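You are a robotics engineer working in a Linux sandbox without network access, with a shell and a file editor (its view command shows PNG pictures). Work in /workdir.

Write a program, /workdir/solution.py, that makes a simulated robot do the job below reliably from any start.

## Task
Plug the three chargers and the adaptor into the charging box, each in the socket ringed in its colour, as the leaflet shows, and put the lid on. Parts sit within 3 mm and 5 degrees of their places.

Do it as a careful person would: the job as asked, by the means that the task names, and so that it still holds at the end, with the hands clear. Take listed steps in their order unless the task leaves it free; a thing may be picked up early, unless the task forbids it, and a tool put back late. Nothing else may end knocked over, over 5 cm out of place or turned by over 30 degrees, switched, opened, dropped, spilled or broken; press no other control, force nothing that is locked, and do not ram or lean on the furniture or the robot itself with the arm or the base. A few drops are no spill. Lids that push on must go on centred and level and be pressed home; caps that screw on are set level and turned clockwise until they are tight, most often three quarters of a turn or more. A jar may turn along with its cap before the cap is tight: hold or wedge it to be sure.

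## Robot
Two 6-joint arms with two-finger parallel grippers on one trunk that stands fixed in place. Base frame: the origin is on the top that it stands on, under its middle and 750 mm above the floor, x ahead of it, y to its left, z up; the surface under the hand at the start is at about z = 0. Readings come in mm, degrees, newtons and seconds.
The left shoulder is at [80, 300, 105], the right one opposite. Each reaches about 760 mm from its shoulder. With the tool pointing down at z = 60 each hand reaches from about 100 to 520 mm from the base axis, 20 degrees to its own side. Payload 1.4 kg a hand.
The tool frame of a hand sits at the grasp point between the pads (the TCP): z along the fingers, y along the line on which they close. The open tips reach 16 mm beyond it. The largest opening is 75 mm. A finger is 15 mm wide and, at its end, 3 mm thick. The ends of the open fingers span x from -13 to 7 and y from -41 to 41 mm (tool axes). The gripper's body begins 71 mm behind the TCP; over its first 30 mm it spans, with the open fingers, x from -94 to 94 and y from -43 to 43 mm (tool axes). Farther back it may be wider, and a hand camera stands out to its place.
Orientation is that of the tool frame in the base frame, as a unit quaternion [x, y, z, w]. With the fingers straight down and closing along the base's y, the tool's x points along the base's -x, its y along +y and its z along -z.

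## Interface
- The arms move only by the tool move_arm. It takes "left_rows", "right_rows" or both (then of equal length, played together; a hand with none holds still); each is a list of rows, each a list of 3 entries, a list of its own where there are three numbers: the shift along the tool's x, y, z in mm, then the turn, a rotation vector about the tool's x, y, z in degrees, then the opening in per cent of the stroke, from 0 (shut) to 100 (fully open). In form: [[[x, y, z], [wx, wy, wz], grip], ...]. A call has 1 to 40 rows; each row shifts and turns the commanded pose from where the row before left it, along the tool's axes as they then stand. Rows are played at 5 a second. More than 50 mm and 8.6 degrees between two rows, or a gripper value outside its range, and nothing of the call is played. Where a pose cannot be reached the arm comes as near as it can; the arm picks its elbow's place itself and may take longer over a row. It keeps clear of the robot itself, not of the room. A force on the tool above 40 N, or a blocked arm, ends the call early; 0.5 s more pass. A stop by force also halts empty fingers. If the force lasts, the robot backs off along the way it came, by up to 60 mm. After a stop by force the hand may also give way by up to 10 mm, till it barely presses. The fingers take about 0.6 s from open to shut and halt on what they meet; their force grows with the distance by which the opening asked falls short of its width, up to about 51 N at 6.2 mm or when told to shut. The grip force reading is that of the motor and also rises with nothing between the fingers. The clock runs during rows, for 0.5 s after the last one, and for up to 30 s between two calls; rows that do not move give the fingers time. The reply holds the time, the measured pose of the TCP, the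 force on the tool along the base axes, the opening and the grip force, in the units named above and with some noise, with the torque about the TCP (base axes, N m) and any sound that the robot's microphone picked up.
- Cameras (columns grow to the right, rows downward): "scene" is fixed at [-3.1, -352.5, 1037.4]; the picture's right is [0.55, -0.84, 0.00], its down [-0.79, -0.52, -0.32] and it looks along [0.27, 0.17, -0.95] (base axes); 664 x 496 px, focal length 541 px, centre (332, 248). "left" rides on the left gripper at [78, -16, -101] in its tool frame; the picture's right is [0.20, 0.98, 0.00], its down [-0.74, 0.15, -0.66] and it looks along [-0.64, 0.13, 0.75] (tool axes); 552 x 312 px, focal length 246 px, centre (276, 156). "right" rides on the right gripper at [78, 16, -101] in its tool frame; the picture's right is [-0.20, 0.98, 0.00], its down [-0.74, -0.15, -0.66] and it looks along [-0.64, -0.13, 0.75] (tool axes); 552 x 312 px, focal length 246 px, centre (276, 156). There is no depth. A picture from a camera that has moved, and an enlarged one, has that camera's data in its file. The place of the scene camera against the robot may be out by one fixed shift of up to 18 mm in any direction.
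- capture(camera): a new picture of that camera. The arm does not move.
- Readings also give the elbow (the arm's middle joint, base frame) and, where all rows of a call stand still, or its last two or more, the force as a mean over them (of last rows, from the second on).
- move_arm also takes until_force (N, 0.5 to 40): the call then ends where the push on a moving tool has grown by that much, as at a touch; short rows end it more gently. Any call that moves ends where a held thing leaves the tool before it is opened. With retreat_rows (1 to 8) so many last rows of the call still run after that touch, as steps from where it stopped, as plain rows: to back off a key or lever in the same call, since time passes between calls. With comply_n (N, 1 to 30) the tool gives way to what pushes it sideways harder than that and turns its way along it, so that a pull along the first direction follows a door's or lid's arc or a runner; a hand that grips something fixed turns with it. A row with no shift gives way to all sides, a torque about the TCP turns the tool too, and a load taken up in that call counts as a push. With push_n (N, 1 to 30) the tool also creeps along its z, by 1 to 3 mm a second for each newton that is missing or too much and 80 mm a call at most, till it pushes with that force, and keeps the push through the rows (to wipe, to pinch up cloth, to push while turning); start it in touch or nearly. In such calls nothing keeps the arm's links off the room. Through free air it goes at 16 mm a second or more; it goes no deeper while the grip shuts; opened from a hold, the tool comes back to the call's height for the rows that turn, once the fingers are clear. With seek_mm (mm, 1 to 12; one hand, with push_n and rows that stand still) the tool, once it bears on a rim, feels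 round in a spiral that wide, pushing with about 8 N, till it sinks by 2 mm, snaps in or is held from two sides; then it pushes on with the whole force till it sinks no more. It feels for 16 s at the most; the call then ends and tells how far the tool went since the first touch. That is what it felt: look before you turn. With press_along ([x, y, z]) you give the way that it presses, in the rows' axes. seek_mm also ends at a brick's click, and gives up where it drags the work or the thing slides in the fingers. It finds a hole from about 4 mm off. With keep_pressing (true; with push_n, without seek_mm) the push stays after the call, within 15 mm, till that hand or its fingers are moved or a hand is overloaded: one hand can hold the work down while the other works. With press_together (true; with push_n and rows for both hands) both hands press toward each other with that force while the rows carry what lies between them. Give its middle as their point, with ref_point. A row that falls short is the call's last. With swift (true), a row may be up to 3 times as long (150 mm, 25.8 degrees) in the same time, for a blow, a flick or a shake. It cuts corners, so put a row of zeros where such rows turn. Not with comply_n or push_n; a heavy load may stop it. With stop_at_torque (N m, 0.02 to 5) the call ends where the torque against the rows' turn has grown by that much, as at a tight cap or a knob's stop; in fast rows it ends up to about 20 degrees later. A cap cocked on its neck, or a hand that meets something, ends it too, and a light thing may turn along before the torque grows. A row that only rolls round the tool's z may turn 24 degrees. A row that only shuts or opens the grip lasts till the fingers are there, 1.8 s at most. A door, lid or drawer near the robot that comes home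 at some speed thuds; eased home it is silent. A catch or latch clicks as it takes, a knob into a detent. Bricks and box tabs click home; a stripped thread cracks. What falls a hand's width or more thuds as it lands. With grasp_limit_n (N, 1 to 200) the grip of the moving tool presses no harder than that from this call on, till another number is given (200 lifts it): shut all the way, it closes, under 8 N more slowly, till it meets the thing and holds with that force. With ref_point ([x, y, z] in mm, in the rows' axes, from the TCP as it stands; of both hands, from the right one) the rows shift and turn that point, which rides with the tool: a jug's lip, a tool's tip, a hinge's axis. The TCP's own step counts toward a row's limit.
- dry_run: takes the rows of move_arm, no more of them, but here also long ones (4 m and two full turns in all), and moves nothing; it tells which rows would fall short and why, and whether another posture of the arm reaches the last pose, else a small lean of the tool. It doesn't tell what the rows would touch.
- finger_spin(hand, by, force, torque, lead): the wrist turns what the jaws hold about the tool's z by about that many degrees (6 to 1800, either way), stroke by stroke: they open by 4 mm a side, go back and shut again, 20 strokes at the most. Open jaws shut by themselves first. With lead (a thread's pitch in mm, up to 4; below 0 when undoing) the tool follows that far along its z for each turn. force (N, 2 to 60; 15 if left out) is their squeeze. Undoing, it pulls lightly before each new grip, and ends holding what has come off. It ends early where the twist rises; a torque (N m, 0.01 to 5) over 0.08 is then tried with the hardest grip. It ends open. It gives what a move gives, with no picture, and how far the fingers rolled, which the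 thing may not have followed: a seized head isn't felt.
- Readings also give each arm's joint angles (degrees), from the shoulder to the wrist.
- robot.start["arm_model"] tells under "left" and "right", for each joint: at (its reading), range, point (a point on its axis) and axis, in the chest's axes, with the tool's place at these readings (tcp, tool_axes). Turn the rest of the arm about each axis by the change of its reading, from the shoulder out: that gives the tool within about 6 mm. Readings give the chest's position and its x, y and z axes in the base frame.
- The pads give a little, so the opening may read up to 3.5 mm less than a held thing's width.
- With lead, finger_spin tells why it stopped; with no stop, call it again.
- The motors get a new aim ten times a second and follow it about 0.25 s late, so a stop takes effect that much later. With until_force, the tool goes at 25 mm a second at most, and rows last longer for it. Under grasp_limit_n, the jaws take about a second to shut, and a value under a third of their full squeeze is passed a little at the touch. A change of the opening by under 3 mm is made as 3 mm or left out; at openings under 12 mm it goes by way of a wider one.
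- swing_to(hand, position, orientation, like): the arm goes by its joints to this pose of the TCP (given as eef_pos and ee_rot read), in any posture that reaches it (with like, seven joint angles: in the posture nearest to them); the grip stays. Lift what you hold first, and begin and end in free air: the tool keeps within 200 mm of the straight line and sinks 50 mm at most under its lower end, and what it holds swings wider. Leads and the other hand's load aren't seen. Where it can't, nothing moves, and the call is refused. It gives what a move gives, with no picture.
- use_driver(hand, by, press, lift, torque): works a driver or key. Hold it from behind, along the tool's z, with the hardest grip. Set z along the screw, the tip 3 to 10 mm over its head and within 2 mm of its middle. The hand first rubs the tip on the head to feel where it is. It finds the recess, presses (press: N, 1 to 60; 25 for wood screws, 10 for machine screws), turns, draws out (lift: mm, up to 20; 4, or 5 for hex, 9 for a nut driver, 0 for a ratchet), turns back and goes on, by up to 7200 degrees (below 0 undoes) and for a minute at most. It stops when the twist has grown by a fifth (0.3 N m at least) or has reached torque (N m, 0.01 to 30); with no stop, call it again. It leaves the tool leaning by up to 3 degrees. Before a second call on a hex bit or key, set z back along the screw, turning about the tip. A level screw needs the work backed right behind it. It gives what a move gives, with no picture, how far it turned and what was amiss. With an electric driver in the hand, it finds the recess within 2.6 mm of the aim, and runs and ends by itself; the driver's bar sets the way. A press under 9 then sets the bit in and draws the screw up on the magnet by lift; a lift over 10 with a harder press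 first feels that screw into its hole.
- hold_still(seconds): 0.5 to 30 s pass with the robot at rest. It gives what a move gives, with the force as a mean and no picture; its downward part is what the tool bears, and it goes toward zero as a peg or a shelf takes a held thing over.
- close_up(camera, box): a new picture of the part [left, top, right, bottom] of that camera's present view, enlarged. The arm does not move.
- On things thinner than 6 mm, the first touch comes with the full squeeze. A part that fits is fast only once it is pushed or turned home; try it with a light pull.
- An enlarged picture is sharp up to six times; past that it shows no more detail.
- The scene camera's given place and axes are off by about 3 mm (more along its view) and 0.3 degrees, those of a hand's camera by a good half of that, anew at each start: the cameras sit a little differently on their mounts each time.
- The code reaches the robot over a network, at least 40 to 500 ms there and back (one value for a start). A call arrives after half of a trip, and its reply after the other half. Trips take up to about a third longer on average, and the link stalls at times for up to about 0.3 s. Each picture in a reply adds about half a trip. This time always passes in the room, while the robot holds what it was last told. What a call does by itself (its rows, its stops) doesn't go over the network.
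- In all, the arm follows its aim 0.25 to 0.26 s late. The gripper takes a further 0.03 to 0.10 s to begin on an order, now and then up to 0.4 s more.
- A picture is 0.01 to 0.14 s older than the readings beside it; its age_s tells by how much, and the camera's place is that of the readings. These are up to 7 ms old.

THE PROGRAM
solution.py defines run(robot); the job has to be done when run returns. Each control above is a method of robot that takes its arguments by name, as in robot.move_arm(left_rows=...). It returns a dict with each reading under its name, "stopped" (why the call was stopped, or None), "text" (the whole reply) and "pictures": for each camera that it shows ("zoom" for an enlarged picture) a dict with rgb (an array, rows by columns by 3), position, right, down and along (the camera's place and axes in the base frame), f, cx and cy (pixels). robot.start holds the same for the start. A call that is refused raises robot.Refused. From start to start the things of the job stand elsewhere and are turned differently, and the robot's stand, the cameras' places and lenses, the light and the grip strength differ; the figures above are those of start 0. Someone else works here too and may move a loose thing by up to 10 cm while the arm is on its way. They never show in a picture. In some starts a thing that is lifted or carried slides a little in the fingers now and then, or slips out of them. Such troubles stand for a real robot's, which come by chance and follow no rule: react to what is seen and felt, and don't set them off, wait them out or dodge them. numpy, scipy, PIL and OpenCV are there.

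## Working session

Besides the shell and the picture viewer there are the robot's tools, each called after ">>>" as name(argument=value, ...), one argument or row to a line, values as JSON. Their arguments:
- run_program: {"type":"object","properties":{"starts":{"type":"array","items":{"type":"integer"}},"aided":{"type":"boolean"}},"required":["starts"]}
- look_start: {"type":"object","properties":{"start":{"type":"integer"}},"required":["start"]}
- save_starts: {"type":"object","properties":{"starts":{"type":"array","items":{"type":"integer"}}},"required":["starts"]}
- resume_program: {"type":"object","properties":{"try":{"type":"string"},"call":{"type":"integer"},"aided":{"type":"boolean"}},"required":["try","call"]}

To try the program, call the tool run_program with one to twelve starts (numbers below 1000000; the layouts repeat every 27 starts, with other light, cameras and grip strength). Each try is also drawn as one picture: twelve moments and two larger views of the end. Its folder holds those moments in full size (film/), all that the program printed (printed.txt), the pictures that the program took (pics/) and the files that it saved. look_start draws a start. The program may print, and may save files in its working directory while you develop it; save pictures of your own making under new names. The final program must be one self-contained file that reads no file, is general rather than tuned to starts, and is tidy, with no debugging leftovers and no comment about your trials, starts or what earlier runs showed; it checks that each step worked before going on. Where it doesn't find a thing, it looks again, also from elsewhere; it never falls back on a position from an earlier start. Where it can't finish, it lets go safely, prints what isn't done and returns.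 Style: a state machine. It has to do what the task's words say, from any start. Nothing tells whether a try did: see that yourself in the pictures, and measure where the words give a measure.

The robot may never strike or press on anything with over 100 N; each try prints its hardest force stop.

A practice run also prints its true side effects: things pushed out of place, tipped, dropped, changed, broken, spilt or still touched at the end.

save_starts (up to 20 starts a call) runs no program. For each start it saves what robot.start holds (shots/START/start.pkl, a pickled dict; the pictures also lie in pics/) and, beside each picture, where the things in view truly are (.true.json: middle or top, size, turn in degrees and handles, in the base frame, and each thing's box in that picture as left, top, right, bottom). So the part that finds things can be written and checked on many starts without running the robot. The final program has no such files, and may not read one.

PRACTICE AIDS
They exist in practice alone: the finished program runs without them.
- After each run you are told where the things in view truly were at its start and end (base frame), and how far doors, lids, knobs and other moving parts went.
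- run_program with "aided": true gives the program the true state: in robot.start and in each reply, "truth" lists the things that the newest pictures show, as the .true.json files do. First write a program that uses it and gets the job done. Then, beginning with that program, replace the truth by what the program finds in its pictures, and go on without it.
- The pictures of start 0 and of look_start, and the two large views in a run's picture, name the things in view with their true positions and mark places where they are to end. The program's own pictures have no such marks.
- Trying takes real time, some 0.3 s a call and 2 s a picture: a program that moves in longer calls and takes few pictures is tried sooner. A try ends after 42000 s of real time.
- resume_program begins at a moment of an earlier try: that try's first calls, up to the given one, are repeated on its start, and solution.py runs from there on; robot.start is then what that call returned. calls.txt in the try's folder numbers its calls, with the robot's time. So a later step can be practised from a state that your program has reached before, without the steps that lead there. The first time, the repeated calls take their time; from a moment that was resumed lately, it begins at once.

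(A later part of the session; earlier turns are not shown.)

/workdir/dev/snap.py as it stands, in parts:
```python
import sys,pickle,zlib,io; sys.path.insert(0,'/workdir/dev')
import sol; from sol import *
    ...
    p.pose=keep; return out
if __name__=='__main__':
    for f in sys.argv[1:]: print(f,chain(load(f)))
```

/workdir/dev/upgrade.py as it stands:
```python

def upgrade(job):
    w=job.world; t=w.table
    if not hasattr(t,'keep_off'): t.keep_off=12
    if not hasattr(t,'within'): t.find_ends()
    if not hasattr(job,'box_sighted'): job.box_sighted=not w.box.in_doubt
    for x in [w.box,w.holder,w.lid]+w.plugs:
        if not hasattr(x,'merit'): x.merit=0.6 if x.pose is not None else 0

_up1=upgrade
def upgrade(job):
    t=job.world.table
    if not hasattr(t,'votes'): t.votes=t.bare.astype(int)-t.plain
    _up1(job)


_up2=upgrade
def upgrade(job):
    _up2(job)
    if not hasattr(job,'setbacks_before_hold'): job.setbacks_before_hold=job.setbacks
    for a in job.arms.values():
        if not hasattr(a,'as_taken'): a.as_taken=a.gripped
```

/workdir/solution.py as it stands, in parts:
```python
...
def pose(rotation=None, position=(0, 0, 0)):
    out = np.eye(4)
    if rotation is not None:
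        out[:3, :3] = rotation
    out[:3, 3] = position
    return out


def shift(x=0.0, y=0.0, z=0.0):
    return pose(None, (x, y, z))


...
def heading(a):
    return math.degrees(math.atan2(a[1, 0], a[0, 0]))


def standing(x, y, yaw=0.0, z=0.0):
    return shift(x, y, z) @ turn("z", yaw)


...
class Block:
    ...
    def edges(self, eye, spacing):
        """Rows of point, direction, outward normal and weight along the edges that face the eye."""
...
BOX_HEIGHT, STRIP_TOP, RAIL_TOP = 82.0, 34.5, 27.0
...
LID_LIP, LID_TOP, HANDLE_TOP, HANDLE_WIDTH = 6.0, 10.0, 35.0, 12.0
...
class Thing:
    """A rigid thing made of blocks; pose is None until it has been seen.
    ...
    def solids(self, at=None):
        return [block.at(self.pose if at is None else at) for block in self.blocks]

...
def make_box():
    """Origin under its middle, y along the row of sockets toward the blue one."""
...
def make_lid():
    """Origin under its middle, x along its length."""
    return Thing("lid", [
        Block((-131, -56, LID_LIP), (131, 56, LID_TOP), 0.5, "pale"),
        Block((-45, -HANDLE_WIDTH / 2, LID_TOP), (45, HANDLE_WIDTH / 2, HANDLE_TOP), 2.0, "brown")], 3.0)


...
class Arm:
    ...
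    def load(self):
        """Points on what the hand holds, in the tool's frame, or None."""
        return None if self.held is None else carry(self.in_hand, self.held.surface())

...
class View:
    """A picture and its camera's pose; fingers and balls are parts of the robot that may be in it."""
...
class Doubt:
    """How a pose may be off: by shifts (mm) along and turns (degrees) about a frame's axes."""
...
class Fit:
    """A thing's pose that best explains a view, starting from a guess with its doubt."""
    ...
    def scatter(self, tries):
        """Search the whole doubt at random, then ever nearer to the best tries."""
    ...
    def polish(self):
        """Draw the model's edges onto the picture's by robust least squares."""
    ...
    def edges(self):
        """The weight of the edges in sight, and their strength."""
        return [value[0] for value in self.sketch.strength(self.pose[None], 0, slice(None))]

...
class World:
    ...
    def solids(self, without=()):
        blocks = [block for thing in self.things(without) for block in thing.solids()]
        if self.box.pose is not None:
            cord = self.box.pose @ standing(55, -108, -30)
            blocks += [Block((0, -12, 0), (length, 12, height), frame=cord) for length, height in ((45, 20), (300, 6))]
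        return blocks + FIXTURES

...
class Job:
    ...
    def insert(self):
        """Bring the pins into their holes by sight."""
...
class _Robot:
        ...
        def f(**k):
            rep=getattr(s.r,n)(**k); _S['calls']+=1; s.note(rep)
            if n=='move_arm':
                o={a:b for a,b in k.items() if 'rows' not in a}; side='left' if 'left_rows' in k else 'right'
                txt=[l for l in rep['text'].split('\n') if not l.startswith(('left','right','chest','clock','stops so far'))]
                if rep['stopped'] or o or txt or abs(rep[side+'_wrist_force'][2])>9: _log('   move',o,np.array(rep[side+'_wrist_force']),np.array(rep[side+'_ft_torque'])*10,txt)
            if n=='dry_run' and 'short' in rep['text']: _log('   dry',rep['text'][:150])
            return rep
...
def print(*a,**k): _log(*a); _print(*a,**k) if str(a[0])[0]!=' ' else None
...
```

>>> run_program(
  starts=[446,110,230,214,240,421,431,437],
  aided=true,
)

```text
start 446: the program ran to its end; ended at 215 s after 138 calls; force stops 0; side effects: none; picture: runs/076_start446/film.png
truly, at the start (base frame, mm): blue charger middle [392.0, -413.0, 13.0], turned 135.0 degrees; black charger middle [134.0, -435.0, 17.0], turned -40.0 degrees; pink charger middle [385.0, -309.0, 14.0], turned -105.0 degrees; grey adaptor middle [132.0, -647.0, 25.0], turned 58.0 degrees; charging box lid middle [245.0, -87.0, 18.0], turned -12.0 degrees; leaflet middle [559.0, 290.0, 133.0], turned -90.0 degrees; charging box middle [270.0, -320.0, 41.0], turned -90.0 degrees; leaflet middle [598.0, -290.0, 133.0], turned -90.0 degrees; camera body middle [337.0, 134.0, 18.0], turned -78.0 degrees; camera bracket middle [356.0, 488.0, 9.0], turned -96.0 degrees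; steel thumb nut middle [225.0, 150.0, 8.0], turned 90.0 degrees; battery cover middle [350.0, 50.0, 8.0], turned -105.0 degrees; camera battery middle [230.0, 60.0, 14.0], turned -15.0 degrees; charging box cord middle [543.0, -548.0, 21.0]; charger holder middle [259.0, -585.0, 14.0], turned -89.0 degrees
truly, at the end (base frame, mm): grey adaptor middle [132.0, -647.0, 25.0], turned 58.0 degrees; charging box lid middle [270.0, -315.0, 97.0], turned 90.0 degrees; wrist cuff middle [235.0, 440.0, 44.0], turned -82.0 degrees; camera battery middle [230.0, 60.0, 14.0], turned -15.0 degrees; charging box middle [270.0, -320.0, 41.0], turned -90.0 degrees; steel thumb nut middle [225.0, 150.0, 8.0], turned 90.0 degrees; camera bracket middle [356.0, 488.0, 9.0], turned -96.0 degrees; battery cover middle [350.0, 50.0, 8.0], turned -105.0 degrees; camera body middle [337.0, 134.0, 18.0], turned -78.0 degrees
setback cover the right arm was stopped in row 9 (right hand): the held thing left the tool; the commanded pose is now the measured one; setback withdraw the lid part has slipped out;

start 110: the program ran to its end; ended at 220 s after 134 calls; force stops 0; side effects: none; picture: runs/076_start110/film.png
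truly, at the start (base frame, mm): pink charger middle [1.0, -572.0, 14.0], turned -163.0 degrees; grey adaptor middle [354.0, -307.0, 20.0], turned -57.0 degrees; charging box lid middle [257.0, -83.0, 18.0], turned -7.0 degrees; leaflet middle [510.0, 291.0, 133.0], turned -90.0 degrees; leaflet middle [544.0, -280.0, 133.0], turned -90.0 degrees; charging box middle [220.0, -320.0, 41.0], turned -90.0 degrees; camera body middle [287.0, 134.0, 18.0], turned -78.0 degrees; camera bracket middle [306.0, 488.0, 9.0], turned -96.0 degrees; battery cover middle [300.0, 50.0, 8.0], turned -105.0 degrees; steel thumb nut middle [175.0, 150.0, 8.0], turned 90.0 degrees; charging box cord middle [493.0, -548.0, 21.0]; charger holder middle [264.0, -553.0, 14.0], turned -90.0 degrees; camera battery middle [180.0, 60.0, 14.0], turned -15.0 degrees; charging box plug middle [637.0, -620.0, 160.0], turned -90.0 degrees
truly, at the end (base frame, mm): blue charger middle [277.0, -638.0, 13.0], turned 63.0 degrees; black charger middle [156.0, -498.0, 17.0], turned -98.0 degrees; pink charger middle [1.0, -572.0, 14.0], turned -163.0 degrees; grey adaptor middle [354.0, -307.0, 20.0], turned -57.0 degrees; charging box lid middle [220.0, -330.0, 94.0], turned -90.0 degrees; wrist cuff middle [185.0, 440.0, 44.0], turned -82.0 degrees; marker block middle [190.0, 535.0, 16.0], turned -100.0 degrees; camera battery middle [180.0, 60.0, 14.0], turned -15.0 degrees; camera bracket middle [306.0, 488.0, 9.0], turned -96.0 degrees; steel thumb nut middle [175.0, 150.0, 8.0], turned 90.0 degrees; charging box middle [220.0, -320.0, 41.0], turned -90.0 degrees; battery cover middle [300.0, 50.0, 8.0], turned -105.0 degrees; camera body middle [287.0, 134.0, 18.0], turned -78.0 degrees

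start 230: the program ran to its end; ended at 228 s after 167 calls; force stops 0; side effects: none; picture: runs/076_start230/film.png
truly, at the start (base frame, mm): blue charger middle [392.0, -413.0, 13.0], turned 135.0 degrees; pink charger middle [385.0, -309.0, 14.0], turned -105.0 degrees; grey adaptor middle [132.0, -647.0, 25.0], turned 58.0 degrees; charging box lid middle [245.0, -87.0, 18.0], turned -12.0 degrees; leaflet middle [559.0, 290.0, 133.0], turned -90.0 degrees; charging box middle [270.0, -320.0, 41.0], turned -90.0 degrees; leaflet middle [598.0, -290.0, 133.0], turned -90.0 degrees; camera body middle [337.0, 134.0, 18.0], turned -78.0 degrees; camera bracket middle [356.0, 488.0, 9.0], turned -96.0 degrees; steel thumb nut middle [225.0, 150.0, 8.0], turned 90.0 degrees; battery cover middle [350.0, 50.0, 8.0], turned -105.0 degrees; camera battery middle [230.0, 60.0, 14.0], turned -15.0 degrees; charging box cord middle [543.0, -548.0, 21.0]; charger holder middle [259.0, -585.0, 14.0], turned -89.0 degrees; charging box plug middle [687.0, -620.0, 160.0], turned -90.0 degrees
truly, at the end (base frame, mm): blue charger middle [392.0, -413.0, 13.0], turned 135.0 degrees; pink charger middle [385.0, -309.0, 14.0], turned -105.0 degrees; grey adaptor middle [132.0, -647.0, 25.0], turned 58.0 degrees; charging box lid middle [262.0, -320.0, 94.0], turned -90.0 degrees; wrist cuff middle [235.0, 440.0, 44.0], turned -82.0 degrees; camera battery middle [230.0, 60.0, 14.0], turned -15.0 degrees; charging box middle [270.0, -320.0, 41.0], turned -90.0 degrees; camera bracket middle [356.0, 488.0, 9.0], turned -96.0 degrees; battery cover middle [350.0, 50.0, 8.0], turned -105.0 degrees; camera body middle [337.0, 134.0, 18.0], turned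 -78.0 degrees

start 214: the program ran to its end; ended at 145 s after 83 calls; force stops 0; side effects: none; picture: runs/076_start214/film.png
truly, at the start (base frame, mm): blue charger middle [125.0, -120.0, 13.0], turned -175.0 degrees; black charger middle [294.0, -309.0, 17.0], turned 51.0 degrees; pink charger middle [316.0, 162.0, 14.0], turned 10.0 degrees; grey adaptor middle [356.0, -1.0, 20.0], turned 56.0 degrees; charging box lid middle [255.0, 279.0, 18.0], turned -1.0 degrees; charging box cord middle [493.0, -198.0, 21.0]; battery cover middle [300.0, 400.0, 8.0], turned -105.0 degrees; charger holder middle [261.0, -197.0, 14.0], turned -87.0 degrees; camera body middle [287.0, 484.0, 18.0], turned -78.0 degrees; leaflet middle [542.0, 90.0, 133.0], turned -89.0 degrees; camera battery middle [180.0, 410.0, 14.0], turned -15.0 degrees; steel thumb nut middle [175.0, 500.0, 8.0], turned 90.0 degrees; charging box middle [220.0, 30.0, 41.0], turned -90.0 degrees; leaflet middle [509.0, 640.0, 133.0], turned -90.0 degrees
truly, at the end (base frame, mm): blue charger middle [125.0, -120.0, 13.0], turned -175.0 degrees; black charger middle [294.0, -309.0, 17.0], turned 51.0 degrees; pink charger middle [316.0, 162.0, 14.0], turned 10.0 degrees; grey adaptor middle [356.0, -1.0, 20.0], turned 56.0 degrees; charging box lid middle [210.0, 31.0, 94.0], turned -90.0 degrees; steel thumb nut middle [175.0, 500.0, 8.0], turned 90.0 degrees; camera battery middle [180.0, 410.0, 14.0], turned -15.0 degrees; charging box middle [220.0, 30.0, 41.0], turned -90.0 degrees; charger holder middle [261.0, -197.0, 14.0], turned -87.0 degrees; camera body middle [287.0, 484.0, 18.0], turned -78.0 degrees; battery cover middle [300.0, 400.0, 8.0], turned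 -105.0 degrees; wrist cuff middle [185.0, 790.0, 44.0], turned -82.0 degrees

start 240: the program ran to its end; ended at 157 s after 89 calls; force stops 0; side effects: none; picture: runs/076_start240/film.png
truly, at the start (base frame, mm): blue charger middle [404.0, -4.0, 13.0], turned 81.0 degrees; black charger middle [123.0, 54.0, 17.0], turned -157.0 degrees; pink charger middle [38.0, -126.0, 14.0], turned -3.0 degrees; grey adaptor middle [275.0, -258.0, 20.0], turned 45.0 degrees; charging box lid middle [307.0, 341.0, 18.0], turned -5.0 degrees; battery cover middle [350.0, 450.0, 8.0], turned -105.0 degrees; charger holder middle [320.0, -155.0, 14.0], turned -90.0 degrees; leaflet middle [599.0, 200.0, 133.0], turned -91.0 degrees; charging box cord middle [543.0, -148.0, 21.0]; charging box middle [270.0, 80.0, 41.0], turned -90.0 degrees; camera body middle [337.0, 534.0, 18.0], turned -78.0 degrees; charging box plug middle [687.0, -220.0, 160.0], turned -90.0 degrees; steel thumb nut middle [225.0, 550.0, 8.0], turned 90.0 degrees; leaflet middle [559.0, 690.0, 133.0], turned -90.0 degrees
truly, at the end (base frame, mm): blue charger middle [404.0, -4.0, 13.0], turned 81.0 degrees; black charger middle [123.0, 54.0, 17.0], turned -157.0 degrees; pink charger middle [38.0, -126.0, 14.0], turned -3.0 degrees; grey adaptor middle [275.0, -258.0, 20.0], turned 45.0 degrees; charging box lid middle [270.0, 70.0, 94.0], turned -90.0 degrees; camera battery middle [230.0, 460.0, 14.0], turned -15.0 degrees; steel thumb nut middle [225.0, 550.0, 8.0], turned 90.0 degrees; charger holder middle [320.0, -155.0, 14.0], turned -90.0 degrees; charging box middle [270.0, 80.0, 41.0], turned -90.0 degrees; camera body middle [337.0, 534.0, 18.0], turned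 -78.0 degrees; battery cover middle [350.0, 450.0, 8.0], turned -105.0 degrees; wrist cuff middle [235.0, 840.0, 44.0], turned -82.0 degrees

start 421: the program ran to its end; ended at 451 s after 270 calls; force stops 0; side effects: none; picture: runs/076_start421/film.png
truly, at the start (base frame, mm): blue charger middle [386.0, -555.0, 35.0], turned 180.0 degrees; black charger middle [64.0, -599.0, 17.0], turned -27.0 degrees; pink charger middle [346.0, -271.0, 14.0], turned 76.0 degrees; charging box lid middle [261.0, -80.0, 18.0], turned -13.0 degrees; leaflet middle [509.0, 290.0, 133.0], turned -90.0 degrees; leaflet middle [530.0, -226.0, 133.0], turned -91.0 degrees; charging box middle [220.0, -320.0, 41.0], turned -90.0 degrees; camera body middle [287.0, 134.0, 18.0], turned -78.0 degrees; camera bracket middle [306.0, 488.0, 9.0], turned -96.0 degrees; battery cover middle [300.0, 50.0, 8.0], turned -105.0 degrees; charging box cord middle [493.0, -548.0, 21.0]; charger holder middle [270.0, -555.0, 14.0], turned -90.0 degrees; camera battery middle [180.0, 60.0, 14.0], turned -15.0 degrees
truly, at the end (base frame, mm): blue charger middle [386.0, -555.0, 35.0], turned 180.0 degrees; black charger middle [64.0, -599.0, 17.0], turned -27.0 degrees; pink charger middle [346.0, -271.0, 14.0], turned 76.0 degrees; grey adaptor middle [240.0, -555.0, 36.0], turned 180.0 degrees; charging box lid middle [219.0, -329.0, 94.0], turned -90.0 degrees; wrist cuff middle [185.0, 440.0, 44.0], turned -82.0 degrees; camera battery middle [180.0, 60.0, 14.0], turned -15.0 degrees; charging box middle [220.0, -320.0, 41.0], turned -90.0 degrees; camera bracket middle [306.0, 488.0, 9.0], turned -96.0 degrees; battery cover middle [300.0, 50.0, 8.0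], turned -105.0 degrees; steel thumb nut middle [175.0, 150.0, 8.0], turned 90.0 degrees; camera body middle [287.0, 134.0, 18.0], turned -78.0 degrees
setback scout not found: holder; setback take the lid part is not where it was;

start 431: the program ran to its end; ended at 180 s after 114 calls; force stops 0; side effects: none; picture: runs/076_start431/film.png
truly, at the start (base frame, mm): blue charger middle [135.0, -604.0, 13.0], turned 178.0 degrees; black charger middle [417.0, -464.0, 17.0], turned -51.0 degrees; pink charger middle [236.0, -591.0, 14.0], turned 31.0 degrees; grey adaptor middle [99.0, -509.0, 20.0], turned -144.0 degrees; charging box lid middle [253.0, -181.0, 18.0], turned 11.0 degrees; camera bracket middle [356.0, 388.0, 9.0], turned -96.0 degrees; leaflet middle [559.0, 190.0, 133.0], turned -90.0 degrees; wrist cuff middle [235.0, 340.0, 44.0], turned -82.0 degrees; leaflet middle [576.0, -385.0, 133.0], turned -90.0 degrees; charging box middle [270.0, -420.0, 41.0], turned -90.0 degrees; battery cover middle [350.0, -50.0, 8.0], turned -105.0 degrees; camera body middle [337.0, 34.0, 18.0], turned -78.0 degrees; steel thumb nut middle [225.0, 50.0, 8.0], turned 90.0 degrees; camera battery middle [230.0, -40.0, 14.0], turned -15.0 degrees; charger holder middle [320.0, -655.0, 14.0], turned -90.0 degrees; charging box cord middle [543.0, -648.0, 21.0]
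truly, at the end (base frame, mm): blue charger middle [135.0, -604.0, 13.0], turned 178.0 degrees; black charger middle [417.0, -464.0, 17.0], turned -51.0 degrees; pink charger middle [236.0, -591.0, 14.0], turned 31.0 degrees; grey adaptor middle [99.0, -509.0, 20.0], turned -144.0 degrees; charging box lid middle [270.0, -411.0, 94.0], turned -90.0 degrees; camera battery middle [230.0, -40.0, 14.0], turned -15.0 degrees; marker block middle [240.0, 435.0, 16.0], turned -100.0 degrees; steel thumb nut middle [225.0, 50.0, 8.0], turned 90.0 degrees; wrist cuff middle [235.0, 340.0, 44.0], turned -82.0 degrees; battery cover middle [350.0, -50.0, 8.0], turned -105.0 degrees; camera body middle [337.0, 34.0, 18.0], turned -78.0 degrees; camera bracket middle [356.0, 388.0, 9.0], turned -96.0 degrees; charging box middle [270.0, -420.0, 41.0], turned -90.0 degrees
setback take the lid part is not where it was;

start 437: the program ran to its end; ended at 172 s after 100 calls; force stops 0; side effects: none; picture: runs/076_start437/film.png
truly, at the start (base frame, mm): blue charger middle [333.0, -147.0, 35.0], turned 171.0 degrees; black charger middle [259.0, -268.0, 17.0], turned -7.0 degrees; pink charger middle [268.0, -136.0, 37.0], turned 171.0 degrees; grey adaptor middle [440.0, 69.0, 20.0], turned -49.0 degrees; charging box lid middle [293.0, 330.0, 18.0], turned -171.0 degrees; battery cover middle [350.0, 450.0, 8.0], turned -105.0 degrees; charging box cord middle [543.0, -148.0, 21.0]; leaflet middle [594.0, 120.0, 133.0], turned -90.0 degrees; charging box middle [270.0, 80.0, 41.0], turned -90.0 degrees; camera body middle [337.0, 534.0, 18.0], turned -78.0 degrees; charger holder middle [218.0, -128.0, 14.0], turned -99.0 degrees; charging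 box plug middle [687.0, -220.0, 160.0], turned -90.0 degrees; leaflet middle [559.0, 690.0, 133.0], turned -90.0 degrees
truly, at the end (base frame, mm): blue charger middle [333.0, -147.0, 35.0], turned 171.0 degrees; black charger middle [259.0, -268.0, 17.0], turned -7.0 degrees; pink charger middle [268.0, -136.0, 37.0], turned 171.0 degrees; grey adaptor middle [440.0, 69.0, 20.0], turned -49.0 degrees; charging box lid middle [270.0, 80.0, 94.0], turned 90.0 degrees; charger holder middle [218.0, -128.0, 14.0], turned -99.0 degrees; camera battery middle [230.0, 460.0, 14.0], turned -15.0 degrees; steel thumb nut middle [225.0, 550.0, 8.0], turned 90.0 degrees; charging box middle [270.0, 80.0, 41.0], turned -90.0 degrees; camera body middle [337.0, 534.0, 18.0], turned -78.0 degrees; battery cover middle [350.0, 450.0, 8.0], turned -105.0 degrees
```

```bash
cd /workdir; cat > dev/rimfit.py <<'E'
import sys,glob,pickle; sys.path.insert(0,'/workdir/dev')
from snap import *
def measure(view,cam,tool,lid,box,lid0):
    def doubt(start,sh,tu,z):
        return Doubt(standing(*start[:2,3],heading(start),z),sh,tu)
    d=doubt(lid0,(5,5,3),(1,1,1),90)
    lf=Fit(view,lid,lid0,d).scatter(3000).polish()
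    under=lf.pose@standing(0,0,90,LID_LIP-BOX_HEIGHT)
    if cam=='scene': under=standing(*lf.pose[:2,3],heading(lf.pose)+90,lf.pose[2,3]+LID_LIP-BOX_HEIGHT)
    bf=Fit(view,box,under,doubt(under,(6,6,1),(.4,.4,1),82),lid.solids(lf.pose)).scatter(4000).polish()
    rel=(lf.pose@shift(z=LID_LIP)-bf.pose@shift(z=BOX_HEIGHT))[:3,3]
    return lf,bf,rel
if __name__=='__main__':
  ims=[]
  for d in sorted(glob.glob('runs/076_*')):
    V,lid0,box0,T=pickle.load(open(d+'/rim.pkl','rb'))
    true=np.array(T['charging box lid']['centre'])-T['charging box']['centre']-(0,0,53)
    out=f'{d[14:]} true{true[:2]}'
    for tag,cam,pic,P,wood,fing,balls,tool in V:
        view=View(pic,P,wood,fing,balls); lid=make_lid(); box=make_box(); box=Thing('box',box.blocks[:4],3.0)
        lf,bf,rel=measure(view,cam,tool,lid,box,lid0); w,st=bf.edges(); e=rel-true
        out+=f' |{tag[0]}{tag[-1]} {lf.merit:.1f} {w:.0f}/{st:.2f} {e[0]:.1f},{e[1]:.1f}'
        im=view.rgb.clip(0,255).astype(np.uint8).copy()
        for f,c in((lf,(255,0,0)),(bf,(0,255,0))):
            for p in f.sketch.pixels: cv2.circle(im,tuple((p*16).clip(-1e6,1e6).astype(int).tolist()),14,c,-1,cv2.LINE_AA,4)
        cv2.imwrite(f'view/rim_{d[14:]}_{tag}.jpg',im[:,:,::-1])
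    print(out)
E
python3 dev/rimfit.py
```

```text
110 true[  0. -10.] |h0 0.5 189/0.43 -0.9,-0.1 |h1 0.6 102/0.68 1.4,6.0 |h3 0.6 49/0.82 0.2,9.1 |s0 0.7 165/0.52 -3.4,4.8 |s1 0.7 162/0.53 -3.5,5.3 |s2 0.3 111/0.54 -2.3,8.5
214 true[-10.   1.] |h0 0.5 154/0.52 2.2,-5.3 |h1 0.6 109/0.63 -2.6,-1.3 |h2 0.6 95/0.61 -1.7,-0.0 |h3 0.7 57/0.74 3.0,-1.0 |s0 0.8 104/0.37 -9.6,0.3 |s1 0.8 80/0.35 -9.8,0.4 |s2 0.7 93/0.30 -9.2,-2.9
230 true[-8.  0.] |h0 0.6 95/0.71 -2.0,0.8 |h1 0.6 115/0.85 -2.6,-0.7 |h2 0.6 129/0.54 -1.8,2.4 |h3 0.6 40/0.99 8.1,-1.7 |s0 0.7 204/0.54 2.7,-3.0 |s1 0.6 188/0.54 2.7,-4.8 |s2 0.4 129/0.61 3.4,-1.3
240 true[  0. -10.] |h0 0.5 175/0.55 -0.5,-0.5 |h1 0.6 166/0.61 3.2,5.5 |h2 0.6 115/0.64 -1.1,1.6 |h3 0.6 54/0.89 -0.6,7.3 |s0 0.8 100/0.69 -0.9,0.7 |s1 0.8 100/0.69 -0.9,0.7 |s2 0.7 77/0.71 -0.7,-0.5
421 true[-1. -9.] |h0 0.5 183/0.42 1.3,-0.7 |h1 0.6 103/0.70 2.8,6.4 |h3 0.6 23/0.96 0.7,9.0 |s0 0.7 186/0.47 1.4,0.1 |s1 0.6 171/0.55 0.2,-1.4 |s2 0.6 92/0.55 -0.4,0.7
431 true[0. 9.] |h0 0.5 191/0.46 3.2,-1.5 |h1 0.7 77/0.88 -0.1,1.2 |h2 0.6 139/0.60 -0.3,-0.8 |h3 0.7 105/0.85 -0.9,-1.7 |s0 0.6 87/0.74 0.4,0.6 |s1 0.8 94/0.73 -0.0,0.5 |s2 0.7 109/0.60 -0.1,0.5
437 true[0. 0.] |h0 0.5 161/0.57 1.8,-2.8 |h1 0.6 132/0.59 3.5,5.0 |h2 0.6 86/0.72 0.8,-0.7 |h3 0.7 56/0.85 -0.7,2.2 |s0 0.8 96/0.36 -14.3,1.3 |s1 0.7 113/0.55 -14.5,1.1 |s2 0.8 107/0.40 -14.4,1.1
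446 true[0. 5.] |h0 0.6 133/0.62 -1.9,2.9 |h1 0.7 128/0.79 -1.3,1.9 |h2 0.6 124/0.68 -1.5,-0.7 |h3 0.6 0/0.00 0.0,-5.0 |s0 0.7 118/0.58 0.2,0.0 |s1 0.6 104/0.56 -0.0,-0.1 |s2 0.4 12/0.88 1.1,-5.1
```

```bash
cd /workdir && ls && wc -l src/*.py && cat build.sh && diff <(cat src/[0-9]*.py) dev/clean_061.py | head -50
```

```text
__pycache__
build.sh
dev
pics
runs
shots
solution.py
src
start0
view
   174 src/10_geometry.py
   121 src/30_kinematics.py
   103 src/35_things.py
   208 src/40_arm.py
   315 src/50_vision.py
   337 src/55_eyes.py
   396 src/60_planning.py
   678 src/70_job.py
  2332 total
#!/bin/bash
cd /workdir; cat src/[0-9]*.py > dev/sol.py; cat dev/sol.py "$@" > solution.py; python3 -m py_compile solution.py
1423c1423
< def viewpoints(world, arm, targets, distances, clutter=CLUTTER, slant=0.0):
---
> def viewpoints(world, arm, targets, distances, clutter=CLUTTER):
1436c1436
<     slants = np.degrees(np.arccos(unit(eyes - point)[:, 2]))
---
>     slant = np.degrees(np.arccos(unit(eyes - point)[:, 2]))
1439c1439
<     costs = ((slants - slant) / 40) ** 2 + 4 * np.array(hidden) + 15 / np.maximum(room, 1)
---
>     costs = (slant / 40) ** 2 + 4 * np.array(hidden) + 15 / np.maximum(room, 1)
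1697c1697
<     def look_at(self, arm, targets, distances, near=None, clutter=CLUTTER, anew=False, slant=0.0):
---
>     def look_at(self, arm, targets, distances, near=None, clutter=CLUTTER, anew=False):
1699c1699
<         q, costs = viewpoints(self.world, arm, targets, distances, clutter, slant)
---
>         q, costs = viewpoints(self.world, arm, targets, distances, clutter)
```

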